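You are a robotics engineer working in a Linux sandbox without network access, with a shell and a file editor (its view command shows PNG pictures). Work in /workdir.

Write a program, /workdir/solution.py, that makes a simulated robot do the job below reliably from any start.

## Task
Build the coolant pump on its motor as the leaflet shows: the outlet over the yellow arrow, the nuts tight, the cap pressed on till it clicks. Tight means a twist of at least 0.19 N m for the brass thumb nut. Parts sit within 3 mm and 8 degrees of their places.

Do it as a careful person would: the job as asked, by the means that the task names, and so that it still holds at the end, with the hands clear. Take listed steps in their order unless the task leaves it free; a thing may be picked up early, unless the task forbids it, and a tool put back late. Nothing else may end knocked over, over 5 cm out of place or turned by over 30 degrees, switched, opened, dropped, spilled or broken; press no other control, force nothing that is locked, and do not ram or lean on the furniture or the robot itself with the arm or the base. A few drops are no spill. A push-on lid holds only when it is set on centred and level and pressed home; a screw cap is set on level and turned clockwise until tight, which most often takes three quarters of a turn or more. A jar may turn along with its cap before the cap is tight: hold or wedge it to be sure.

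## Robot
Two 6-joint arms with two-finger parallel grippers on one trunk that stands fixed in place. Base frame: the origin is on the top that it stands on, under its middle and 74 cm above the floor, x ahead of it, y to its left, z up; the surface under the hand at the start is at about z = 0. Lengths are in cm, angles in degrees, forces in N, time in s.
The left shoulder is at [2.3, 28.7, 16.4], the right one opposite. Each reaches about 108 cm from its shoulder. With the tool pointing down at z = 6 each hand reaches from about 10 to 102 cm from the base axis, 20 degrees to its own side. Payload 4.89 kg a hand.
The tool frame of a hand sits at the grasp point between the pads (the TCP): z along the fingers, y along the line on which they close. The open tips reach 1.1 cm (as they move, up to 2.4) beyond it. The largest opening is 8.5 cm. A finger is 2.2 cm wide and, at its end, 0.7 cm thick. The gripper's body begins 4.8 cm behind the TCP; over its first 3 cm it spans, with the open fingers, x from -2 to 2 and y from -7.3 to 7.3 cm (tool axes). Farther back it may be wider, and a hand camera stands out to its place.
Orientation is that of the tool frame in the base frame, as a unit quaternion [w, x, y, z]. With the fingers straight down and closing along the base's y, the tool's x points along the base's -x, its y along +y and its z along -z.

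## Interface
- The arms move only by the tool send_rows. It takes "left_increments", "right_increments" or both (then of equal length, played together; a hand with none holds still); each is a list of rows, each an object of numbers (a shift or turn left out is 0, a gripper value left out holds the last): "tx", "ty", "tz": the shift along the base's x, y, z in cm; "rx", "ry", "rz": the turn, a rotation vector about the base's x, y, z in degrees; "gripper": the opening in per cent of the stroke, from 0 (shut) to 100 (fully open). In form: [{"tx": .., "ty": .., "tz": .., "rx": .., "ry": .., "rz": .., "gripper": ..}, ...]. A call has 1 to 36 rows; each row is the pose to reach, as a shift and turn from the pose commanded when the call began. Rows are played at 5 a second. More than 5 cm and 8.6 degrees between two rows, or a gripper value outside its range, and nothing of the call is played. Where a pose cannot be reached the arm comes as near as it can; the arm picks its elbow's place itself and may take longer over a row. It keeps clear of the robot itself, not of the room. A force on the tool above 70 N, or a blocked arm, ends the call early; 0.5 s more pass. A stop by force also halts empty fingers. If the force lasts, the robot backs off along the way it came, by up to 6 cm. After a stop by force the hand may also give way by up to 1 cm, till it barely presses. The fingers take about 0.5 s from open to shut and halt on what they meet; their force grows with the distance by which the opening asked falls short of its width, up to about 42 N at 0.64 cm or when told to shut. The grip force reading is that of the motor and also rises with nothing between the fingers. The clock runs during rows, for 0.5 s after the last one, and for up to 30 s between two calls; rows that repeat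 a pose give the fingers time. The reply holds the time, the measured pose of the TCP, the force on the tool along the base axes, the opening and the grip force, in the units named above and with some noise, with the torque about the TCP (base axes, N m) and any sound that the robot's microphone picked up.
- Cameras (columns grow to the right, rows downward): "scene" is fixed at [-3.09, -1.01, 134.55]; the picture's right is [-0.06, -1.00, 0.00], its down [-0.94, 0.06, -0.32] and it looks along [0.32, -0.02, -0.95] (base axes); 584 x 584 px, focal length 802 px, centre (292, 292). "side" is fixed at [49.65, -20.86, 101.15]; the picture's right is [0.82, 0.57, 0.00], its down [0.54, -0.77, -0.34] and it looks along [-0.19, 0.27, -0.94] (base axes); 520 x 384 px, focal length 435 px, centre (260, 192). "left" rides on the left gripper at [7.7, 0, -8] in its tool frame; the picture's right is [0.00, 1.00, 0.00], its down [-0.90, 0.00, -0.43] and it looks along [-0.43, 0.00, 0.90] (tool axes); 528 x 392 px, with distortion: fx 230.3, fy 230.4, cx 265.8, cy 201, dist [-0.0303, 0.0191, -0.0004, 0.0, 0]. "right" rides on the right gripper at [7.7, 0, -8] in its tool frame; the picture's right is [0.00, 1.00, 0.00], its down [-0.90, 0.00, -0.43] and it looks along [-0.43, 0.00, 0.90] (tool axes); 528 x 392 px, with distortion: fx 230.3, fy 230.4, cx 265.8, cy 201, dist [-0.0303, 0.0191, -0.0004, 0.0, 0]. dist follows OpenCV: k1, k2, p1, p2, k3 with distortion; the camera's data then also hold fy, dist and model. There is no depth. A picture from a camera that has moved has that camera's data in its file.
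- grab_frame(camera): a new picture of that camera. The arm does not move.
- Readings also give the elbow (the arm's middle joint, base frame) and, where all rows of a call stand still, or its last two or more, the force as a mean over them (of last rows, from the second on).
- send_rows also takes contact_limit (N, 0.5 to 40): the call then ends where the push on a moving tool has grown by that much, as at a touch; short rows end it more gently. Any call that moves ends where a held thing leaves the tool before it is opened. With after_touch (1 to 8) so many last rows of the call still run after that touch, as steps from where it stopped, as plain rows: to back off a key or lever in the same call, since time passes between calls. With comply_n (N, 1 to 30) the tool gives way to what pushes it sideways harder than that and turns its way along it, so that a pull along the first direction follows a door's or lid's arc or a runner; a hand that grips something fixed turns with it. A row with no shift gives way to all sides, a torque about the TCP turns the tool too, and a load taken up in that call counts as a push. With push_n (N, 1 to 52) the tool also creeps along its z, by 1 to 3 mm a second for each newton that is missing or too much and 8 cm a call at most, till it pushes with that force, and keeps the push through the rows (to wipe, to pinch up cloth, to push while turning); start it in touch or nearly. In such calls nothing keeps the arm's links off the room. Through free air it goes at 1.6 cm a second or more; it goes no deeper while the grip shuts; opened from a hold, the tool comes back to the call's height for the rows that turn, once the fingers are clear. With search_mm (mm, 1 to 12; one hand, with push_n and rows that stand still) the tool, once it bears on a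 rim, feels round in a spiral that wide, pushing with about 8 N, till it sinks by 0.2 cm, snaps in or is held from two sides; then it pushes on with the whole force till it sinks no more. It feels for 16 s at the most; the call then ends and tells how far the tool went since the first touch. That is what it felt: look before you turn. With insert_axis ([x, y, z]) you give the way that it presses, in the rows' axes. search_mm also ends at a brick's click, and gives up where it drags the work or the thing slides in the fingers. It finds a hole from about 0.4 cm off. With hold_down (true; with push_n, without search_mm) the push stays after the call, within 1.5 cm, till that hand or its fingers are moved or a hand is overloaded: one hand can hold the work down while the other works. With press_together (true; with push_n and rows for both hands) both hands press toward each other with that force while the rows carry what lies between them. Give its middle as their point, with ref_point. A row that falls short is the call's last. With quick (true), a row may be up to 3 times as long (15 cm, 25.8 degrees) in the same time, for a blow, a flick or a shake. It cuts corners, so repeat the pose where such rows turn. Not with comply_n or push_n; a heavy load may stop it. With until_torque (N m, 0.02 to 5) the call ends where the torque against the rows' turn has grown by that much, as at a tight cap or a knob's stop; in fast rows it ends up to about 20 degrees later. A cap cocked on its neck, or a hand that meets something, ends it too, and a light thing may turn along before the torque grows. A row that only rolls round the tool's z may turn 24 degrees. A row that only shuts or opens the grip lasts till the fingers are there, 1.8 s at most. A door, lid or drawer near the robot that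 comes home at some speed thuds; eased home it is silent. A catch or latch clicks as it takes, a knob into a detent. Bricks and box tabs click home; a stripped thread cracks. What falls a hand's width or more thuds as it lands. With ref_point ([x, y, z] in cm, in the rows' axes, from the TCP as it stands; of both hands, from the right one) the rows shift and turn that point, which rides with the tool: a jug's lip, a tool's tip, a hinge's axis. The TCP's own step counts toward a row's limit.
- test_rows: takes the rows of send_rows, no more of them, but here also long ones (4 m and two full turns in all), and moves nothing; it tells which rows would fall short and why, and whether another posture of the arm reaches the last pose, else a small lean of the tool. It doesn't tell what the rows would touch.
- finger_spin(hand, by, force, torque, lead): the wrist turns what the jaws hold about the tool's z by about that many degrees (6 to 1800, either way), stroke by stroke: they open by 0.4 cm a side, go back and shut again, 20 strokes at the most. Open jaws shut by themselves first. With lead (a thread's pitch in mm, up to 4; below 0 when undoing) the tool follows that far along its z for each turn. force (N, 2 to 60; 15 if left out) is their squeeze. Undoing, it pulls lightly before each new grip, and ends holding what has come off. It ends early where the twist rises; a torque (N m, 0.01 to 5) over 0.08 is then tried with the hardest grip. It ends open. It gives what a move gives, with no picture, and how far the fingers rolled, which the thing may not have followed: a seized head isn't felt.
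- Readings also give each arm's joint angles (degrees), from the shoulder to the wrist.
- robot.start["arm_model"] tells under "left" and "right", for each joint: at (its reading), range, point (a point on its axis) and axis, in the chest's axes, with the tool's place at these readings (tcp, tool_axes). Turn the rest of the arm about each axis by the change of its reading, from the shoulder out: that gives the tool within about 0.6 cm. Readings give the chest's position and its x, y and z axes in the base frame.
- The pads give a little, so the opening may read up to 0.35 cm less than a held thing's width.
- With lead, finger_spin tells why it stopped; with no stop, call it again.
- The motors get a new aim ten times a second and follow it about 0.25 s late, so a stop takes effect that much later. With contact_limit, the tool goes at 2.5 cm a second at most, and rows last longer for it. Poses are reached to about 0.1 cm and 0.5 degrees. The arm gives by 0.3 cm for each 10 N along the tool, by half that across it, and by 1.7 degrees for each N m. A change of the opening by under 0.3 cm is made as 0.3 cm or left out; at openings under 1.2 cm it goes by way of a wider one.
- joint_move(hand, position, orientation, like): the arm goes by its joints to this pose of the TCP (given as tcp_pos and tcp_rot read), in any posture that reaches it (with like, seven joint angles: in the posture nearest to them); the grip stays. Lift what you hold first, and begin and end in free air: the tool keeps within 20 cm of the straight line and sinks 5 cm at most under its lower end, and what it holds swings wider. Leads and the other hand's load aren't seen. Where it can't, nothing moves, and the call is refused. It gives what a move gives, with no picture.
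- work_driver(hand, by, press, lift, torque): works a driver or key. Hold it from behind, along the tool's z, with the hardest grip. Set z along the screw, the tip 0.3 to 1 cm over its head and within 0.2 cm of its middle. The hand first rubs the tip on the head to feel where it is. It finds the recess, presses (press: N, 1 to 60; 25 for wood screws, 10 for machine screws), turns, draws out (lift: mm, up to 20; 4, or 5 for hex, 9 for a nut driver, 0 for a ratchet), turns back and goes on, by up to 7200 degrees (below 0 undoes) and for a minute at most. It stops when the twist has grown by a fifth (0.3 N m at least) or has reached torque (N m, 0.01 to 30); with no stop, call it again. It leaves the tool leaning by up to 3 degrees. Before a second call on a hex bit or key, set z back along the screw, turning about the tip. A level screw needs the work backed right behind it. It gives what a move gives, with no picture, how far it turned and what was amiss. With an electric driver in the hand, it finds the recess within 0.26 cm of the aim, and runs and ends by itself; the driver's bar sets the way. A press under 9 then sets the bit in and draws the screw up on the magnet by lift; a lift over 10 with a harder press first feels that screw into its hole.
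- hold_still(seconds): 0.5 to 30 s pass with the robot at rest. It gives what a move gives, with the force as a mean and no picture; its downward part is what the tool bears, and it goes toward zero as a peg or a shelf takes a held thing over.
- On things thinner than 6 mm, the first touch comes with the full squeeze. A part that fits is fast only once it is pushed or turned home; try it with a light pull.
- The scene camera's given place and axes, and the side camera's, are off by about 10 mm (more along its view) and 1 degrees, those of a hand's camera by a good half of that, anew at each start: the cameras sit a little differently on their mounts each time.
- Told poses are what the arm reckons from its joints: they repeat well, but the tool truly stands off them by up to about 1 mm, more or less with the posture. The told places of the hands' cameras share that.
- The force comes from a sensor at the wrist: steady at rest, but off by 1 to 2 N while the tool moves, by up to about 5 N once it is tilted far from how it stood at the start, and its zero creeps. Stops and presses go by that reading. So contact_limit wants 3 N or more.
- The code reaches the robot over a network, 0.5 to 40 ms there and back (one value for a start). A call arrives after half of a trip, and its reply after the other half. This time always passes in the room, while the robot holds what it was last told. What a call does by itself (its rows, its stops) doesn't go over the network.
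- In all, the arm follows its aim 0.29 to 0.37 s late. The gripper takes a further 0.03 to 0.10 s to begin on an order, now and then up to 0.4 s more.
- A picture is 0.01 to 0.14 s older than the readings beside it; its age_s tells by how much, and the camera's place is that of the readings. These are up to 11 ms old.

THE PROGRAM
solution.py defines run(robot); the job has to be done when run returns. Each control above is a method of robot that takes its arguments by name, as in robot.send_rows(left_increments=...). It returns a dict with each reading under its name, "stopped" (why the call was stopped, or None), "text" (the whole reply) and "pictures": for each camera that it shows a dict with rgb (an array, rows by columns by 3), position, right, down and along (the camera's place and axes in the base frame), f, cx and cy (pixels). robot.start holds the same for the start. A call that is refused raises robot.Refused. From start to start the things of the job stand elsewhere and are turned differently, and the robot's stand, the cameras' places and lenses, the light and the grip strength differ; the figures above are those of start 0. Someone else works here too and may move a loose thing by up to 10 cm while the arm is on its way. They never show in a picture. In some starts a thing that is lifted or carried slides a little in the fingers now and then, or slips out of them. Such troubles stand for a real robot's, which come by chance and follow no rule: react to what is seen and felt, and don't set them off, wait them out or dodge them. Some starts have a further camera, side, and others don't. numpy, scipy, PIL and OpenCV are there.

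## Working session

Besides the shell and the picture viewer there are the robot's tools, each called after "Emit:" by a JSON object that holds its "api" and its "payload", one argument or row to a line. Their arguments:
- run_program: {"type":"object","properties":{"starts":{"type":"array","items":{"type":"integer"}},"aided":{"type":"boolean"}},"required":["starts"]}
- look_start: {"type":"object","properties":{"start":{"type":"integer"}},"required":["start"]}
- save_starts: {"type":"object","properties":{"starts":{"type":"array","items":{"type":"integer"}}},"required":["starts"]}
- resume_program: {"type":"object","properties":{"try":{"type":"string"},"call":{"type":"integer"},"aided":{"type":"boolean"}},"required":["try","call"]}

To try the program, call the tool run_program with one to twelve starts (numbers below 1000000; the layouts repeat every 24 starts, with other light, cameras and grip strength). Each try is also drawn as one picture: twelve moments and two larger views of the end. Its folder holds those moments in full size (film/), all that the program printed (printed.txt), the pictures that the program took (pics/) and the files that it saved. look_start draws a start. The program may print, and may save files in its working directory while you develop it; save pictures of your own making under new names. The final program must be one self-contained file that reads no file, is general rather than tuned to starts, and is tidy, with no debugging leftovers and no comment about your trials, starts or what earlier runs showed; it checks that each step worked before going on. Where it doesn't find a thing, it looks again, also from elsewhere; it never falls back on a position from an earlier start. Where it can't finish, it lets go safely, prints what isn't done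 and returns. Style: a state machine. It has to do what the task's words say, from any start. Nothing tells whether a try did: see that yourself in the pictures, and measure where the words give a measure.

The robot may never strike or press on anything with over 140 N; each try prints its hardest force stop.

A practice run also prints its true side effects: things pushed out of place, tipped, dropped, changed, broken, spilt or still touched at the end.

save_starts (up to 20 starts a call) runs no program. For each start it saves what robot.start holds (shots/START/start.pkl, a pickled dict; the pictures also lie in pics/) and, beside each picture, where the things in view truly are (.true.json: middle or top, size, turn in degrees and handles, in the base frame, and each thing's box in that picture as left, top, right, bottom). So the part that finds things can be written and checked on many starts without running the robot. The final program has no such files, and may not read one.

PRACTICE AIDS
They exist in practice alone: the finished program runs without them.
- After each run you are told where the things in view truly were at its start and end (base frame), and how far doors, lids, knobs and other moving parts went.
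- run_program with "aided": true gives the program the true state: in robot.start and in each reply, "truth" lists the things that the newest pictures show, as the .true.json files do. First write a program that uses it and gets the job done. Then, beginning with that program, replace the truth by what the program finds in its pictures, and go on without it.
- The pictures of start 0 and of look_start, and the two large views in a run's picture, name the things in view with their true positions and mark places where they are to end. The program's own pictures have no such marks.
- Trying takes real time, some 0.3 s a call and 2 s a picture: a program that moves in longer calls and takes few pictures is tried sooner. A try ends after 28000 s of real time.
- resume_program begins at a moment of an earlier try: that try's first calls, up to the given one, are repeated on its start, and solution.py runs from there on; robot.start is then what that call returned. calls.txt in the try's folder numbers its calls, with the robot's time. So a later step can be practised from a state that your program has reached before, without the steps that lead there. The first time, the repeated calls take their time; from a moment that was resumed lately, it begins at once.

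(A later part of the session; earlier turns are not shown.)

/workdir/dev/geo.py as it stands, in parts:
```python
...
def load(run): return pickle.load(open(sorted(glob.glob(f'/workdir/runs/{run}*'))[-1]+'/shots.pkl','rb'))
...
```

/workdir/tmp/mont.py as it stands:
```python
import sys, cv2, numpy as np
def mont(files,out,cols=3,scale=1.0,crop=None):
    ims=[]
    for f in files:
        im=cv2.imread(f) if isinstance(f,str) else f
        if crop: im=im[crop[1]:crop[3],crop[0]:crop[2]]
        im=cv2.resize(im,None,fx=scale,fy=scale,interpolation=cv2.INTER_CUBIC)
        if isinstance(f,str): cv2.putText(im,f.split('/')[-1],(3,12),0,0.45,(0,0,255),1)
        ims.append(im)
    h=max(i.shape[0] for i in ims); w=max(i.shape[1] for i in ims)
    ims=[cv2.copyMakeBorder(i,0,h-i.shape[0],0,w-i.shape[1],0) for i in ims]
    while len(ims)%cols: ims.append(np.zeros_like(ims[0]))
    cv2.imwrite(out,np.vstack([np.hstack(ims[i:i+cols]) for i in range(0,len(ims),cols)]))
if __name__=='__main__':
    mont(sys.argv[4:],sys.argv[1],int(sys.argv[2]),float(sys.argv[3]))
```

```bash
cd /workdir; ls; ls dev tmp runs; cat solution.py; cat dev/xlib.py dev/ylib.py dev/zlib_.py
```

```text
dev
pics
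runs
shots
solution.py
start0
tmp
dev:
__pycache__
geo.py
kin.py
shape.py
xlib.py
ylib.py
zlib_.py

runs:
003_start0
004_start0
005_start0
006_start0
007_start24
008_start0
009_start0
010_start0
011_start0
012_start0
013_start0
014_start0
015_start0
016_start0
017_start0
018_start0
019_start0
020_start0

tmp:
__pycache__
a.py
b.py
ba.py
ba2.py
c.py
calT_005.pkl
cal_005.pkl
fit_board.png
fit_cap.png
fit_front.png
fit_impeller.png
fit_nut.png
fit_rear.png
fit_strainer.png
leaf.png
m0.png
m1.png
m2.png
m3.png
mont.py
motor.py
o.png
o1.png
o2.png
ov.py
parts.py
sh.py
import sys; sys.path.insert(0,'/workdir/dev')
from zlib_ import *
def run(robot):
    a=C(robot); L='left'
    M=np.array([43.54,-22.86]); my=-85.6; op=3.2/8.5*100
    a.go('right',[35,-50,68],ori(0)); a.go('right',[31,-22,68],ori(0))
    M,my=a.locate(L,M,my,my+120); S=M+pol(4.5,my+300)+[0,.04]; a.go(L,[*M,25],ori(-60))
    N=np.array([21.8,-29.4])
    a.go(L,[*N,25],ori(-150),grip=50); a.go(L,[*N,5]); N=a.off(L,nut_fn,0)
    a.go(L,[*N,.6+2.4],step=1,contact_limit=10); a.w(L,0,1); a.off(L,nut_fn,0)
    a.go(L,[*N,25]); a.go(L,[*S,25]); a.go(L,[*S,21.2]); a.wind(L,162)
    for k in range(4):
        a.go(L,[*S,18.8],step=.3,contact_limit=6); S=a.meas(L)[0][:2]
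        if a.meas(L)[0][2]<19.85: break
    else: return a.save()
    a.shotT(L,'down'); a.tr('nut')
    for k in range(6):
        st=a.send(L,[dict(rz=-23.5*i,tz=-0.0065*i,gripper=0.) for i in range(0,15)],until_torque=0.15)
        if st: break
        a.wind(L,162,op); a.off(L,nut_fn,16.7-.091*(k+1))
    a.tr('nut','front'); a.w(L,0)
    for k in range(16):
        if a.j7(L)<-150: break
        a.send(L,[dict(rz=-10.*i) for i in (1,2,2)]); a.shotT(L,'t'); a.tr('nut','motor','front')
        if abs(a.last[L+'_ft_torque'][2])>0.33 or abs(a.thing('motor')['yaw']+116)>10: break
    a.w(L,3.2); a.shotT(L,'tight'); a.tr('nut','front','motor'); a.go(L,[*S,23])
    a.save()
import numpy as np, time, os, pickle
from scipy.spatial.transform import Rotation as Rot
def quat_R(q): return Rot.from_quat([q[1],q[2],q[3],q[0]]).as_matrix()
def Rz(a): return Rot.from_euler('z',a,degrees=True).as_matrix()
def Ry(a): return Rot.from_euler('y',a,degrees=True).as_matrix()
def Rx(a): return Rot.from_euler('x',a,degrees=True).as_matrix()
DOWN=np.diag([-1.,1.,-1.])
def ori(yaw,tilt=0): return Rz(yaw)@Ry(-tilt)@DOWN
CP=np.array([7.7,0,-8.]); CA=np.array([-0.43,0,0.903])
class A:
    def __init__(s,robot): s.r=robot; s.last=robot.start; s.n=0; s.shots=[]; s.truth=robot.start.get('truth')
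    def pose(s,h): return np.array(s.last[h+'_tcp_pos']),quat_R(s.last[h+'_tcp_rot'])
    def rows(s,h,p,R,grip=None,step=4.,astep=8.):
        p0,R0=s.pose(h); d=np.array(p)-p0; rv=Rot.from_matrix(R@R0.T).as_rotvec(degrees=True)
        n=int(max(1,np.ceil(np.linalg.norm(d)/step),np.ceil(np.linalg.norm(rv)/astep)))
        rows=[]
        for i in range(1,n+1):
            a=d*i/n; b=rv*i/n
            r=dict(tx=a[0],ty=a[1],tz=a[2],rx=b[0],ry=b[1],rz=b[2])
            if grip is not None: r['gripper']=grip
            rows.append({k:float(v) for k,v in r.items()})
        return rows
    def go(s,h,p,R=None,grip=None,step=4.,v=False,**kw):
        if R is None: R=s.pose(h)[1]
        rows=s.rows(h,p,R,grip,step)
        s.last=s.r.send_rows(**{h+'_increments':rows},**kw)
        s.rep(h,'go',v,p)
    def rep(s,h,tag,v=False,p=None):
        l=s.last
        print(tag,h,'t',l.get('time_s'),'stop',l['stopped'],l[h+'_tcp_pos'],'want',None if p is None else np.round(p,2).tolist(),'F',l[h+'_ft_force'],'T',l[h+'_ft_torque'],'w',l[h+'_gripper_width'],l[h+'_grasp_force'])
        if v: print(s.extra())
    def extra(s):
        return ' | '.join(x for x in s.last['text'].split('\n') if not x.startswith(('left_','right_','chest','time_s')))
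    def grip(s,h,g,n=1):
        s.last=s.r.send_rows(**{h+'_increments':[dict(gripper=float(g))]*n}); s.rep(h,'grip',True)
    def shot(s,c,tag=''):
        r=s.r.grab_frame(camera=c)
        if r.get('truth'): s.truth=r['truth']
        d=dict(r['pictures'][c]); d['tag']=tag; d['cam']=c; d['state']={k:v for k,v in s.last.items() if k not in('pictures','truth','text','arm_model')}; d['truth']=r.get('truth')
        s.shots.append(d)
        return d
    def save(s): pickle.dump(s.shots,open('shots.pkl','wb'))
    def thing(s,n,k=0): return [t for t in s.truth if n in t['name']][k]
    def view(s,h,target,yaw,tilt,dist,up=0):
        R=ori(yaw,tilt); cam=np.array(target)-R@Ry(up)@CA*dist
        return cam-R@CP,R
import sys; sys.path.insert(0,'/workdir/dev')
from xlib import *
import shape as SH
def reach(w): return 2.43-5.7+np.sqrt(5.7**2-(w/2-0.6)**2)
def pol(r,a): return np.array([r*np.cos(np.radians(a)),r*np.sin(np.radians(a))])
class B(A):
    def __init__(s,robot):
        A.__init__(s,robot); s.cmd={h:A.pose(s,h) for h in('left','right')}
    def pose(s,h): return s.cmd[h]
    def meas(s,h): return A.pose(s,h)
    def go(s,h,p,R=None,grip=None,step=4.,v=False,**kw):
        if R is None: R=s.cmd[h][1]
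        p=np.array(p,float); p0=s.cmd[h][0]
        A.go(s,h,p,R,grip,step,v,**kw)
        st=s.last['stopped']; m=s.meas(h)
        if st and "row's line" in st:
            d=p-p0; s.cmd[h]=(p0+d*np.dot(m[0]-p0,d)/np.dot(d,d),R)
        elif st or 'push_n' in kw or 'comply_n' in kw: s.cmd[h]=m
        else: s.cmd[h]=(p,R)
        return st
    def still(s,h,t=0.5): s.last=s.r.hold_still(seconds=t); s.rep(h,'still',True)
    def push(s,h,n=3,**kw):
        s.last=s.r.send_rows(**{h+'_increments':[{'tz':0.}]*n},**kw); s.rep(h,'push',True); s.cmd[h]=s.meas(h)
    def w(s,h,w,n=1): s.grip(h,min(100,w/8.5*100),n)
    def shotT(s,h,tag=''):
        d=s.shot(h,tag); d['R']=SH.camR(d)@SH.CT.T; d['tcp']=s.meas(h)[0]; d['w']=s.last[h+'_gripper_width']; d['position']=d['tcp']+d['R']@[7.7,0,-8]; return d
    def pick(s,h,xy,w,tip,yaw,close=0,opening=2.):
        s.go(h,[*xy,26],ori(yaw),grip=min(100,(w+opening)/8.5*100))
        s.go(h,[*xy,tip+reach(w)+2]); s.go(h,[*xy,tip+reach(w)],step=1,contact_limit=10)
        s.w(h,close,2); s.shotT(h,'gripped')
        s.go(h,[*xy,tip+reach(w)+3],step=1); s.go(h,[*xy,26]); s.shotT(h,'lifted')
def motor_fn(x,s):
    st=[pol(4.5,a) for a in(60,180,300)]; zf=12.4
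    c=[(0,0,1.83,zf),(0,0,3.1,zf)]
    f=[(*p,.29,zf+.3,17.5) for p in st]; l=[]
    for a in (60,180,300):
        R=Rz(a); w=.77; e=5.27
        l+=[(R@[3.2,w,zf],R@[e,w,zf]),(R@[3.2,-w,zf],R@[e,-w,zf]),(R@[e,w,zf],R@[e,-w,zf])]
    return dict(c=c,f=f,l=l),np.array([x['x'],x['y'],x['z']]),Rz(x['yaw'])
def front_fn(x,s):
    st=[pol(4.5,a) for a in(60,180,300)]
    c=[(0,0,2.86,2.6),(0,0,2.86,0),(0,0,1.07,4.6),(0,0,.78,4.6)]
    f=[(0,0,2.86,0,2.6),(0,0,1.07,2.6,4.6)]
    sol=[(0,0,0,2.86,0,2.6),(0,0,0,1.07,0,4.6)]
    for p in st:
        c+=[(*p,.766,2.6),(*p,.766,0),(*p,.34,2.6)]; f+=[(*p,.766,0,2.6)]; sol+=[(*p,0,.766,0,2.6)]
    return dict(c=c,f=f,s=sol),np.array([x['x'],x['y'],x['z']]),Rz(x['yaw'])
def nut_fn(x,s):
    return dict(c=[(0,0,1.2,1.5),(0,0,1.2,.5),(0,0,.3,1.5)],f=[(0,0,1.2,.5,1.5)],s=[(0,0,0,1.2,.5,1.5),(0,0,0,.7,0,.5)]),np.array([x['x'],x['y'],x['z']]),np.eye(3)
def strainer_fn(x,s):
    return dict(c=[(0,0,1.03,2.1),(0,0,1.03,1.3),(0,0,.6,2.1)],f=[(0,0,1.03,1.3,2.1)],s=[(0,0,0,1.03,1.3,2.1),(0,0,0,.62,0,1.3)]),np.array([x['x'],x['y'],x['z']]),np.eye(3)
import sys; sys.path.insert(0,'/workdir/dev')
from ylib import *
class C(B):
    def tr(a,*ns): print('   ',[(t['name'][-8:],t['centre'],t['yaw'],t['tilt'],t['foot_top_z']) for t in a.truth if any(n in t['name'] for n in ns) and t['centre'][2]>5])
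    def j7(a,L): return a.last[L+'_joint angles'][6]
    def go(a,h,p,*r,**kw):
        st=B.go(a,h,p,*r,**kw)
        if not st and not kw.get('push_n') and np.linalg.norm(a.meas(h)[0]-p)>0.6: a.save(); raise SystemExit('fell short')
        return st
    def send(a,L,rows,**kw):
        t=time.time(); p,R=a.cmd[L]
        a.last=a.r.send_rows(**{L+'_increments':rows},**kw); r=rows[-1]
        a.cmd[L]=a.meas(L) if a.last['stopped'] else (p+[r.get('tx',0),r.get('ty',0),r.get('tz',0)],Rz(r.get('rz',0))@R)
        a.rep(L,'rows'); print('  j7',a.j7(L),'real',round(time.time()-t,1),[x for x in a.extra().split(' | ') if 'joints allow' not in x]); return a.last['stopped']
    def wind(a,L,j,g=None):
        d=j-a.j7(L); n=int(abs(d)//23.5+1)
        a.send(L,([dict(gripper=g)] if g else [])+[dict(rz=d*i/n) for i in range(1,n+1)])
    def locate(a,L,M,my,yaw):
        a.go(L,[*M,23],ori(yaw)); v=a.shotT(L,'front')
        x=SH.fit(front_fn,dict(x=M[0],y=M[1],z=13.5,yaw=my),[v],['x','y','z','yaw'],its=(5,3,2,1.5)); return np.array([x['x'],x['y']]),x['yaw']
    def off(a,L,fn,z):
        v=a.shotT(L,'nut'); p=v['tcp']
        x=SH.fit(fn,dict(x=p[0],y=p[1],z=z),[v],['x','y'],its=(5,3,2,1.5)); o=np.array([x['x'],x['y'],0])-[*p[:2],0]; print('   off tool',(o@v['R']).round(3)); return np.array([x['x'],x['y']])
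```

```bash
cd /workdir; cat dev/kin.py dev/geo.py dev/shape.py tmp/parts.py tmp/sh.py
```

```text
import numpy as np
UP=np.array([0,0,1.])
def ik(s,p,R):
    B=np.array([6,42*s,16.4]); t=R[:,2]; W3=p-24.2*t; v=W3-B; rho=np.hypot(v[0],v[1])
    if rho<13.5: return None
    h=np.arctan2(v[1],v[0])+s*np.arcsin(13.4/rho)
    d=np.array([np.cos(h),np.sin(h),0]); m=-s*np.array([-d[1],d[0],0])
    j6=np.arccos(t@m); a=np.arctan2(-t[2],t@d); e=np.sin(a)*d+np.cos(a)*UP
    W2=W3-10*e; u=(W2-B)@d; z=(W2-B)[2]; D=np.hypot(u,z)
    c=(D*D-42.5**2-39.2**2)/(2*42.5*39.2)
    if abs(c)>1: return None
    j4=np.arccos(c); j2=np.arctan2(u,z)-np.arctan2(39.2*np.sin(j4),42.5+39.2*c)
    j7=np.arctan2(np.cross(-e,R[:,0])@(-s*t),-e@R[:,0])
    j5=j2+j4-a+np.pi/2
    S=B+13.8*m; E=S+42.5*(np.sin(j2)*d+np.cos(j2)*UP)
    return np.degrees([-s*h,j2,j4,j5,j6,j7]),dict(B=B,S=S,E=E,F=E-13.1*m,W1=W2-12.7*m,W2=W2,W3=W3)
import numpy as np, cv2, pickle, glob
from scipy.spatial.transform import Rotation as Rot
from scipy.optimize import least_squares
def load(run): return pickle.load(open(sorted(glob.glob(f'/workdir/runs/{run}*'))[-1]+'/shots.pkl','rb'))
def camR(s):
    R=np.array([s['right'],s['down'],s['along']]).T
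    u,_,v=np.linalg.svd(R); return u@v
def campose(s,cal):
    R=camR(s); return np.array(s['position'])+R@cal[:3], R@Rot.from_rotvec(np.radians(cal[3:6])).as_matrix()
def proj(s,P,cal):
    p,R=campose(s,cal); q=(np.asarray(P)-p)@R
    x=q[...,0]/q[...,2]; y=q[...,1]/q[...,2]
    k1,k2,p1,p2,k3=s.get('dist',np.zeros(5)); r2=x*x+y*y; g=1+k1*r2+k2*r2*r2+k3*r2**3
    xd=x*g+2*p1*x*y+p2*(r2+2*x*x); yd=y*g+p1*(r2+2*y*y)+2*p2*x*y
    return np.stack([s['f']*xd+s['cx']-.5,s.get('fy',s['f'])*yd+s['cy']-.5],-1)
def rays(s,uv,cal):
    p,R=campose(s,cal)
    K=np.array([[s['f'],0,s['cx']-.5],[0,s.get('fy',s['f']),s['cy']-.5],[0,0,1]])
    n=cv2.undistortPoints(np.asarray(uv,float).reshape(-1,1,2),K,np.array(s.get('dist',np.zeros(5)),float)).reshape(-1,2)
    d=np.c_[n,np.ones(len(n))]@R.T
    return p,d/np.linalg.norm(d,axis=1,keepdims=True)
def tri(obs):
    A=np.zeros((3,3)); b=np.zeros(3)
    for p,d in obs:
        M=np.eye(3)-np.outer(d,d); A+=M; b+=M@p
    return np.linalg.solve(A,b)
import sys; sys.path.insert(0,'/workdir/dev'); sys.path.insert(0,'/workdir/tmp')
from geo import *
from mont import mont
from scipy import ndimage as ndi
CT=np.array([[0,1,0],[-0.9027,0,-0.4303],[-0.4303,0,0.9027]]).T
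def loadT(run):
    S=load(run)
    for s in S:
        if s['cam'] in('left','right'):
            s['R']=camR(s)@CT.T; s['tcp']=np.array(s['state'][s['cam']+'_tcp_pos']); s['w']=s['state'][s['cam']+'_gripper_width']
            s['position']=s['tcp']+s['R']@[7.7,0,-8]
    return S
CAL=pickle.load(open('/workdir/tmp/calT_005.pkl','rb'))
def reach(w): return 2.43-5.7+np.sqrt(5.7**2-(w/2-0.6)**2)
def samples(m,eye,ns):
    P=[];T=[];I=[]
    for k,(cx,cy,r,z) in enumerate(m.get('c',[])):
        a=np.arange(ns[k])*2*np.pi/ns[k]
        P.append(np.c_[cx+r*np.cos(a),cy+r*np.sin(a),z+0*a]); T.append(np.c_[-np.sin(a),np.cos(a),0*a])
    for cx,cy,r,z0,z1 in m.get('f',[]):
        d=eye[:2]-[cx,cy]; b=np.arctan2(d[1],d[0]); h=np.arccos(min(1,r/np.linalg.norm(d)))
        for a in(b-h,b+h):
            z=np.linspace(z0,z1,10)[1:-1]
            P.append(np.c_[cx+r*np.cos(a)+0*z,cy+r*np.sin(a)+0*z,z]); T.append(np.tile([0,0,1.],(len(z),1)))
    for p,q in m.get('l',[]):
        p=np.array(p,float);q=np.array(q,float); t=np.linspace(0,1,12)[1:-1,None]
        P.append(p+(q-p)*t); T.append(np.tile((q-p)/np.linalg.norm(q-p),(len(t),1)))
    return np.vstack(P),np.vstack(T)
def visible(m,P,eye):
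    d=eye-P; d/=np.linalg.norm(d,axis=1,keepdims=True)
    Q=P[:,None]+d[:,None]*np.r_[np.arange(0.04,1,0.05),np.arange(1,8,0.15)][None,:,None]
    ok=np.ones(len(P),bool); e=0.02
    for cx,cy,ri,ro,z0,z1 in m.get('s',[]):
        r=np.hypot(Q[...,0]-cx,Q[...,1]-cy)
        ok&=~((r>ri+(e if ri>0 else -1))&(r<ro-e)&(Q[...,2]>z0+e)&(Q[...,2]<z1-e)).any(1)
    return ok
def nofinger(s,Pw,eye,owner=None):
    o=owner or s
    d=eye-Pw; L=np.linalg.norm(d,axis=1,keepdims=True); d/=L
    Q=(Pw[:,None]+d[:,None]*(L[:,None]*np.linspace(0.005,0.8,150)[None,:,None])-o['tcp'])@o['R']
    y=abs(Q[...,1])-o['w']/2; z=Q[...,2]-reach(o['w']); x=abs(Q[...,0])
    return ~(((y>-0.08)&(y<1.6)&(z<0.1)&(z>-5)&(x<1.25))|((y>-.6)&(y<4)&(z<-3.5)&(z>-8)&(x<2))).any(1)
def fit(fn,x0,views,free,its=(3,2,1.5,1.2,1.2),prior=0.3,show=None,zoom=5,half=45):
    # fn(x,view)->(model,origin,R)
    x=dict(x0); ns=[int(np.clip(c[2]*30,16,64)) for c in fn(x,views[0])[0].get('c',[])]
    for s in views:
        if 'lab' not in s: s['lab']=cv2.GaussianBlur(s['rgb'].astype(np.float32),(0,0),0.5)
    def pts(x,s):
        m,o,R=fn(x,s); cal=CAL[s['cam']]; eye=campose(s,cal)[0]; e=(eye-o)@R
        P,T=samples(m,e,ns); return m,P,T,o,R,e,eye,cal
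    for win in its:
        obs=[]
        for s in views:
            m,P,T,o,R,e,eye,cal=pts(x,s); Pw=o+P@R.T
            ok=visible(m,P,e)&nofinger(s,Pw,eye)
            if 'owner' in s: ok&=nofinger(s,Pw,eye,s['owner'])
            u=proj(s,Pw,cal); t=proj(s,Pw+T@R.T*0.01,cal)-u; t/=np.linalg.norm(t,axis=1,keepdims=True)+1e-9; n=np.c_[-t[:,1],t[:,0]]
            ok&=(u>4).all(1)&(u<[524,388]).all(1)
            k=np.arange(-win-0.75,win+0.76,0.25)
            G=0
            for dt in(-1,0,1):
                q=u[:,None]+n[:,None]*k[None,:,None]+t[:,None]*dt
                G=G+np.stack([ndi.map_coordinates(s['lab'][...,c],[q[...,1],q[...,0]],order=3 if 0 else 1,mode='nearest') for c in range(3)],-1)/3
            g=np.linalg.norm(G[:,4:]-G[:,:-4],axis=-1); kk=k[2:-2]
            j=g.argmax(1); ok&=(j>0)&(j<g.shape[1]-1); j=np.clip(j,1,g.shape[1]-2); r=np.arange(len(j))
            a,b,c=g[r,j-1],g[r,j],g[r,j+1]; off=kk[j]+0.25*0.5*(a-c)/(a-2*b+c-1e-9)
            w=ok*np.clip((b-3)/15,0,1)
            obs.append((u+n*off[:,None],n,np.sqrt(w),ok))
        def res(v):
            y=dict(x); y.update(zip(free,v)); out=[]
            for s,(q,n,w,ok) in zip(views,obs):
                m,P,T,o,R,e,eye,cal=pts(y,s); out.append((((proj(s,o+P@R.T,cal)-q)*n).sum(1)*w)[w>0])
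            out.append((v-[x0[k] for k in free])*prior)
            return np.concatenate(out)
        if not free: break
        r=least_squares(res,[x[k] for k in free],loss='cauchy',f_scale=0.4); x.update(zip(free,r.x))
    if free:
        sd=np.sqrt(np.diag(np.linalg.inv(r.jac.T@r.jac)))*0.5
        print(' '.join(f'{k}={x[k]:.3f}({e:.3f})' for k,e in zip(free,sd)),'| med',np.median(abs(r.fun)).round(3),len(r.fun))
    ims=[]
    for s in views:
        m,P,T,o,R,e,eye,cal=pts(x,s); Pw=o+P@R.T; ok=visible(m,P,e)&nofinger(s,Pw,eye); u=proj(s,Pw,cal)
        c=(u.min(0)+u.max(0))/2; hf=max((u.max(0)-u.min(0)).max()/2+6,15); z=230/hf
        M=np.array([[z,0,230-z*c[0]],[0,z,230-z*c[1]]]); im=cv2.warpAffine(np.ascontiguousarray(s['rgb'][:,:,::-1]),M,(460,460),flags=cv2.INTER_CUBIC)
        if show=='bright': im=(255*(im/255.)**0.55).astype(np.uint8)
        for q in u[ok]: cv2.circle(im,tuple(np.round((M@[*q,1])*8).astype(int)),9,(255,0,255),-1,cv2.LINE_AA,3)
        ims.append(im)
    mont(ims[:12],'/workdir/tmp/o.png',4)
    return x
def Rz(a): return Rot.from_euler('z',a,degrees=True).as_matrix()
def pol(r,a): return r*np.cos(np.radians(a)),r*np.sin(np.radians(a))
import sys; sys.path.insert(0,'/workdir/dev')
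from shape import *
A=loadT('004'); C=loadT('006')
what=sys.argv[1]
def held(i,base):
    # views of the held part: own camera (2) and side camera (2)
    V=[C[i+2],C[i+3],C[i+4],C[i+5]]
    for s in V:
        s['held']=True
        st=s['state']; q=st['left_tcp_rot']
        s['owner']=dict(tcp=np.array(st['left_tcp_pos']),R=Rot.from_quat([*q[1:],q[0]]).as_matrix(),w=st['left_gripper_width'])
    return V
def pose(x,s):
    if s.get('held'):
        o=s['owner']; R=o['R']@np.diag([-1,1,-1.])
        p=o['tcp']+R@[x['hx'],x['hy'],x['hz']]
        if s['cam']=='right': p=p+[x['sx'],0,x['sz']]
        return p,R
    return np.array([x['x'],x['y'],0]),np.eye(3)
H=dict(hx=0,hy=0,sx=0,sz=0)
if what=='rear':
    V=[A[15],A[16],A[17],A[18],A[20],A[21],A[22],A[23]]+held(0,0)
    def fn(x,s):
        c=[(0,0,x['rr'],x['zt']),(0,0,x['ri'],x['zt']),(0,0,x['rf'],x['z2']),(0,0,x['rf'],x['z1']),(0,0,x['rc'],x['z3']),(0,0,x['ro'],0),(0,0,x['rb'],x['zb']),(0,0,x['rh'],x['zb'])]
        f=[(0,0,x['ro'],0,x['z1']),(0,0,x['rf'],x['z1'],x['z2'])]
        sol=[(0,0,x['ri'],x['rr'],x['z2'],x['zt']),(0,0,x['rc'],x['rf'],x['z1'],x['z2']),(0,0,x['rc'],x['ro'],0,x['z1']),(0,0,0,x['ro'],0,.3)]
        return (dict(c=c,f=f,s=sol),*pose(x,s))
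    x=dict(x=36.2,y=-8.8,hz=-5.7,**H,rr=2.4,ri=2.2,zt=4.1,rf=2.9,z2=3.4,z1=2.8,rc=1.45,z3=3.4,ro=1.75,rb=.62,rh=.45,zb=1.0)
    first='x y hx hy hz sx sz'
if what=='impeller':
    V=[A[12],A[13],A[14],A[15],A[16],A[17],A[10],A[11]]+held(12,0)
    def fn(x,s):
        c=[(0,0,x['rd'],x['z2']),(0,0,x['rd'],x['z1']),(0,0,x['rh'],x['zt']),(0,0,x['ri'],x['zt']),(0,0,x['ro'],0),(0,0,x['rj'],0)]
        f=[(0,0,x['ro'],0,x['z1'])]
        sol=[(0,0,x['ri'],x['rh'],0,x['zt']),(0,0,x['ri'],x['rd'],x['z1'],x['z2']),(0,0,x['rj'],x['ro'],0,x['z1'])]
        return (dict(c=c,f=f,s=sol),*pose(x,s))
    x=dict(x=27.5,y=-1.5,hz=-3.9,**H,rd=2.1,z1=2.0,z2=2.25,rh=.7,ri=.45,zt=3.0,ro=1.3,rj=.5)
    first='x y hx hy hz sx sz'
if what=='strainer':
    V=[A[9],A[10],A[11],A[12],A[13],A[14],A[2],A[5]]+held(18,0)
    def fn(x,s):
        c=[(0,0,x['r'],x['z2']),(0,0,x['r'],x['z1']),(0,0,x['ri'],x['zt']),(0,0,x['ro'],0)]
        f=[(0,0,x['ro'],0,x['z1'])]
        sol=[(0,0,0,x['r'],x['z1'],x['z2']),(0,0,0,x['ro'],0,x['z1'])]
        return (dict(c=c,f=f,s=sol),*pose(x,s))
    x=dict(x=23,y=5.8,hz=-3.8,**H,r=1.07,z1=1.5,z2=2.05,ri=.62,zt=2.1,ro=.62)
    first='x y hx hy hz sx sz'
if what=='nut':
    V=[A[21],A[22],A[23],A[20],A[18],A[17],A[16],C[25]]+held(24,0)
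    def fn(x,s):
        c=[(0,0,x['r'],x['zt']),(0,0,x['r'],x['z1']),(0,0,x['ri'],x['zt']),(0,0,x['ro'],0),(0,0,x['rj'],0)]
        f=[(0,0,x['ro'],0,x['z1']),(0,0,x['r'],x['z1'],x['zt'])]
        sol=[(0,0,0,x['r'],x['z1'],x['zt']),(0,0,0,x['ro'],0,x['z1'])]
        return (dict(c=c,f=f,s=sol),*pose(x,s))
    x=dict(x=44.5,y=-6,hz=-3.0,**H,r=1.2,z1=.6,ri=.32,zt=1.5,ro=.7,rj=.35)
    first='x y hx hy hz sx sz'
if what=='cap':
    V=[A[18],A[17],A[16],A[15],C[49]]+held(48,0)
    def fn(x,s):
        c=[(0,0,x['r'],x['zt']),(0,0,x['rl'],0),(0,0,x['ri'],0)]
        f=[(0,0,x['r'],.3,x['zt'])]
        sol=[(0,0,0,x['r'],0,x['zt'])]
        return (dict(c=c,f=f,s=sol),*pose(x,s))
    x=dict(x=44.9,y=.2,hz=-3.24,**H,r=1.35,rl=1.4,ri=1.1,zt=1.75)
    first='x y hx hy hz sx sz'
if what=='front':
    V=[A[28],A[29],A[30],A[12],A[14],A[9],A[25]]
    def fn(x,s):
        st=[pol(x['rs'],a) for a in(60,180,300)]
        c=[(0,0,x['r'],x['z1']),(0,0,x['r'],0),(0,0,x['rn'],x['zt']),(0,0,x['ri'],x['zt'])]
        f=[(0,0,x['r'],0,x['z1']),(0,0,x['rn'],x['z1'],x['zt'])]
        sol=[(0,0,0,x['r'],0,x['z1']),(0,0,0,x['rn'],0,x['zt'])]
        for p in st:
            c+=[(*p,x['re'],x['ze']),(*p,x['re'],x['z0']),(*p,x['rh'],x['ze'])]; f+=[(*p,x['re'],x['z0'],x['ze'])]; sol+=[(*p,0,x['re'],x['z0'],x['ze'])]
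        o=np.array([x['x'],x['y'],0])
        if s['cam']=='left': o=o+[x['lx'],x['ly'],0]
        R=Rz(x['yaw']); e=(campose(s,CAL[s['cam']])[0]-o)@R
        v=np.array([0,e[1],e[2]-x['zo']]); n=np.array([0,-v[2],v[1]])/np.linalg.norm(v)
        l=[([x['a0'],0,x['zo']]+k*n*x['ry'],[x['a1'],0,x['zo']]+k*n*x['ry']) for k in(-1,1)]
        return dict(c=c,f=f,s=sol,l=l),o,R
    def T(obs): return tri([(lambda p,d:(p,d[0]))(*rays(s,[u],CAL[s['cam']])) for s,u in obs])
    k=1902/1736/1.2
    n=T([(A[28],((859-579)*k,(1530-1287)*k)),(A[29],((1433-1157)*k,(1590-1287)*k)),(A[30],(277*k,(1963-1716)*k))]); print(n)
    e=T([(A[28],((839-579)*k,(1464-1287)*k)),(A[29],((1403-1157)*k,(1497-1287)*k)),(A[30],(256*k,(1892-1716)*k))]); print(e,np.degrees(np.arctan2(*(e-n)[1::-1])))
    y=T([(A[28],((896-579)*k,(1478-1287)*k)),(A[29],((1481-1157)*k,(1513-1287)*k)),(A[30],(319*k,(1914-1716)*k))]); print(y,np.degrees(np.arctan2(*(y-n)[1::-1])))
    x=dict(x=n[0],y=n[1],lx=0,ly=0,yaw=-133,rs=4.5,r=2.9,z1=2.4,rn=1.1,ri=.68,zt=4.6,re=.8,rh=.38,ze=2.6,z0=0,zo=1.3,ry=.75,a0=3.5,a1=4.8)
    first='x y lx ly yaw'
if what=='board':
    V=A[0:9]
    def fn(x,s):
        c=[(x['sx'],x['sy'],x['ro'],x['sz']),(x['sx'],x['sy'],x['ri'],x['sz'])]
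        f=[(x['px'],x['py'],x['pr'],2.4,5.9)]; c+=[(x['px'],x['py'],x['pt'],x['pz']),(x['hx'],0,x['hr'],x['hz']),(x['kx'],0,x['kr'],x['kz']),(x['kx'],0,x['ki'],x['kz'])]
        sol=[(x['px'],x['py'],0,x['pr'],0,6.1)]
        for y in(-x['ry'],x['ry']): c+=[(x['rx'],y,x['rr'],x['rz']),(x['rx'],y,x['rh'],x['rz'])]
        L,W,z=x['L'],x['W'],x['zb']; q=[(L,W,z),(L,-W,z),(-L,-W,z),(-L,W,z)]
        return dict(c=c,f=f,s=sol,l=[(q[i],q[(i+1)%4]) for i in range(4)]),np.array([x['x'],x['y'],0]),Rz(x['yaw'])
    V=[A[0],A[1],A[2],A[3],A[5],A[6],A[7],A[8]]
    x=dict(x=32.3,y=22.8,yaw=-68,sx=7,sy=0,ro=2.83,ri=2.45,sz=1.6,px=-4,py=0,pr=.4,pt=.36,pz=6.15,hx=-4,hr=.85,hz=2.2,kx=-8.2,kr=1.1,ki=.75,kz=1.2,rx=.5,ry=2.1,rr=.9,rh=.47,rz=1.9,L=11,W=4,zb=.5)
    first='x y yaw'
x=fit(fn,x,V,first.split(),its=(4,3))
x=fit(fn,x,V,[k for k in x],its=(2,1.5,1.5,1.2,1.2),show='bright' if what in('front','board') else None)
import sys,pickle,cv2,glob,numpy as np
sys.path.insert(0,'/workdir/tmp')
from mont import mont
# usage: sh.py run cols scale idx... [crop=x0,y0,x1,y1]
run=sys.argv[1]
d=sorted(glob.glob(f'/workdir/runs/{run}*'))[-1]
S=pickle.load(open(d+'/shots.pkl','rb'))
crop=None; idx=[]
for x in sys.argv[4:]:
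    if x.startswith('crop='): crop=[int(v) for v in x[5:].split(',')]
    elif ':' in x: a,b=x.split(':'); idx+=list(range(int(a),min(int(b),len(S))))
    else: idx.append(int(x))
ims=[]
for i in idx:
    im=np.ascontiguousarray(S[i]['rgb'][:,:,::-1])
    if crop: im=im[crop[1]:crop[3],crop[0]:crop[2]]
    im=cv2.resize(im,None,fx=float(sys.argv[3]),fy=float(sys.argv[3]),interpolation=cv2.INTER_CUBIC)
    cv2.putText(im,f"{i} {S[i]['tag']}",(3,14),0,0.5,(0,0,255),1); ims.append(im)
mont(ims,'/workdir/tmp/o.png',int(sys.argv[2]))
print(d,len(S))
```

View /workdir/start0/pics/000_scene.png

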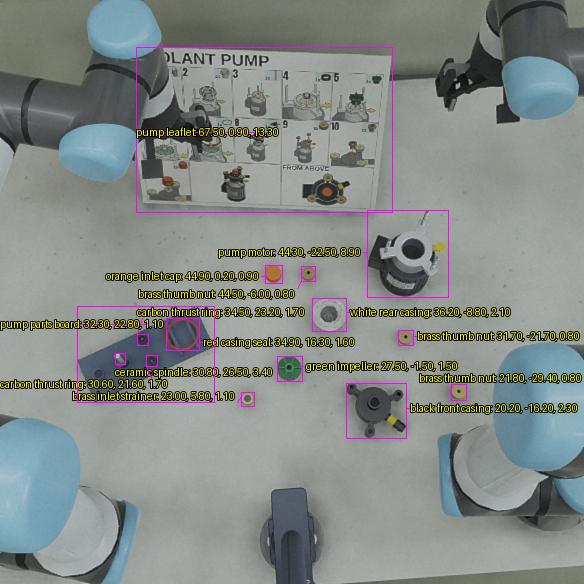

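```bash
cd /workdir; cat runs/020_start0/calls.txt | tail -30; python3 tmp/sh.py 020 3 1 0 1 3 4 12 24; python3 -c "
import json
for t in json.load(open('shots/0/pics/000_scene.true.json')) if False else []: print(t)
"; ls shots/0 shots/0/pics
```

```text
253 364.6 s grab_frame
254 365.9 s send_rows
255 365.9 s grab_frame
256 367.1 s send_rows
257 367.1 s grab_frame
258 368.4 s send_rows
259 368.4 s grab_frame
260 369.7 s send_rows
261 369.7 s grab_frame
262 370.9 s send_rows
263 370.9 s grab_frame
264 373.1 s send_rows
265 373.1 s grab_frame
266 374.4 s send_rows
267 374.4 s grab_frame
268 375.6 s send_rows
269 375.6 s grab_frame
270 376.9 s send_rows
271 376.9 s grab_frame
272 378.1 s send_rows
273 378.2 s grab_frame
274 379.4 s send_rows
275 379.4 s grab_frame
276 380.7 s send_rows
277 380.7 s grab_frame
278 381.9 s send_rows
279 381.9 s grab_frame
280 384.8 s send_rows
281 384.9 s grab_frame
282 385.7 s send_rows
/workdir/runs/020_start0 26
shots/0:
pics
start.pkl

shots/0/pics:
000_left.json
000_left.png
000_left.true.json
000_right.json
000_right.png
000_right.true.json
000_scene.json
000_scene.png
000_scene.true.json
000_side.json
000_side.png
000_side.true.json
```

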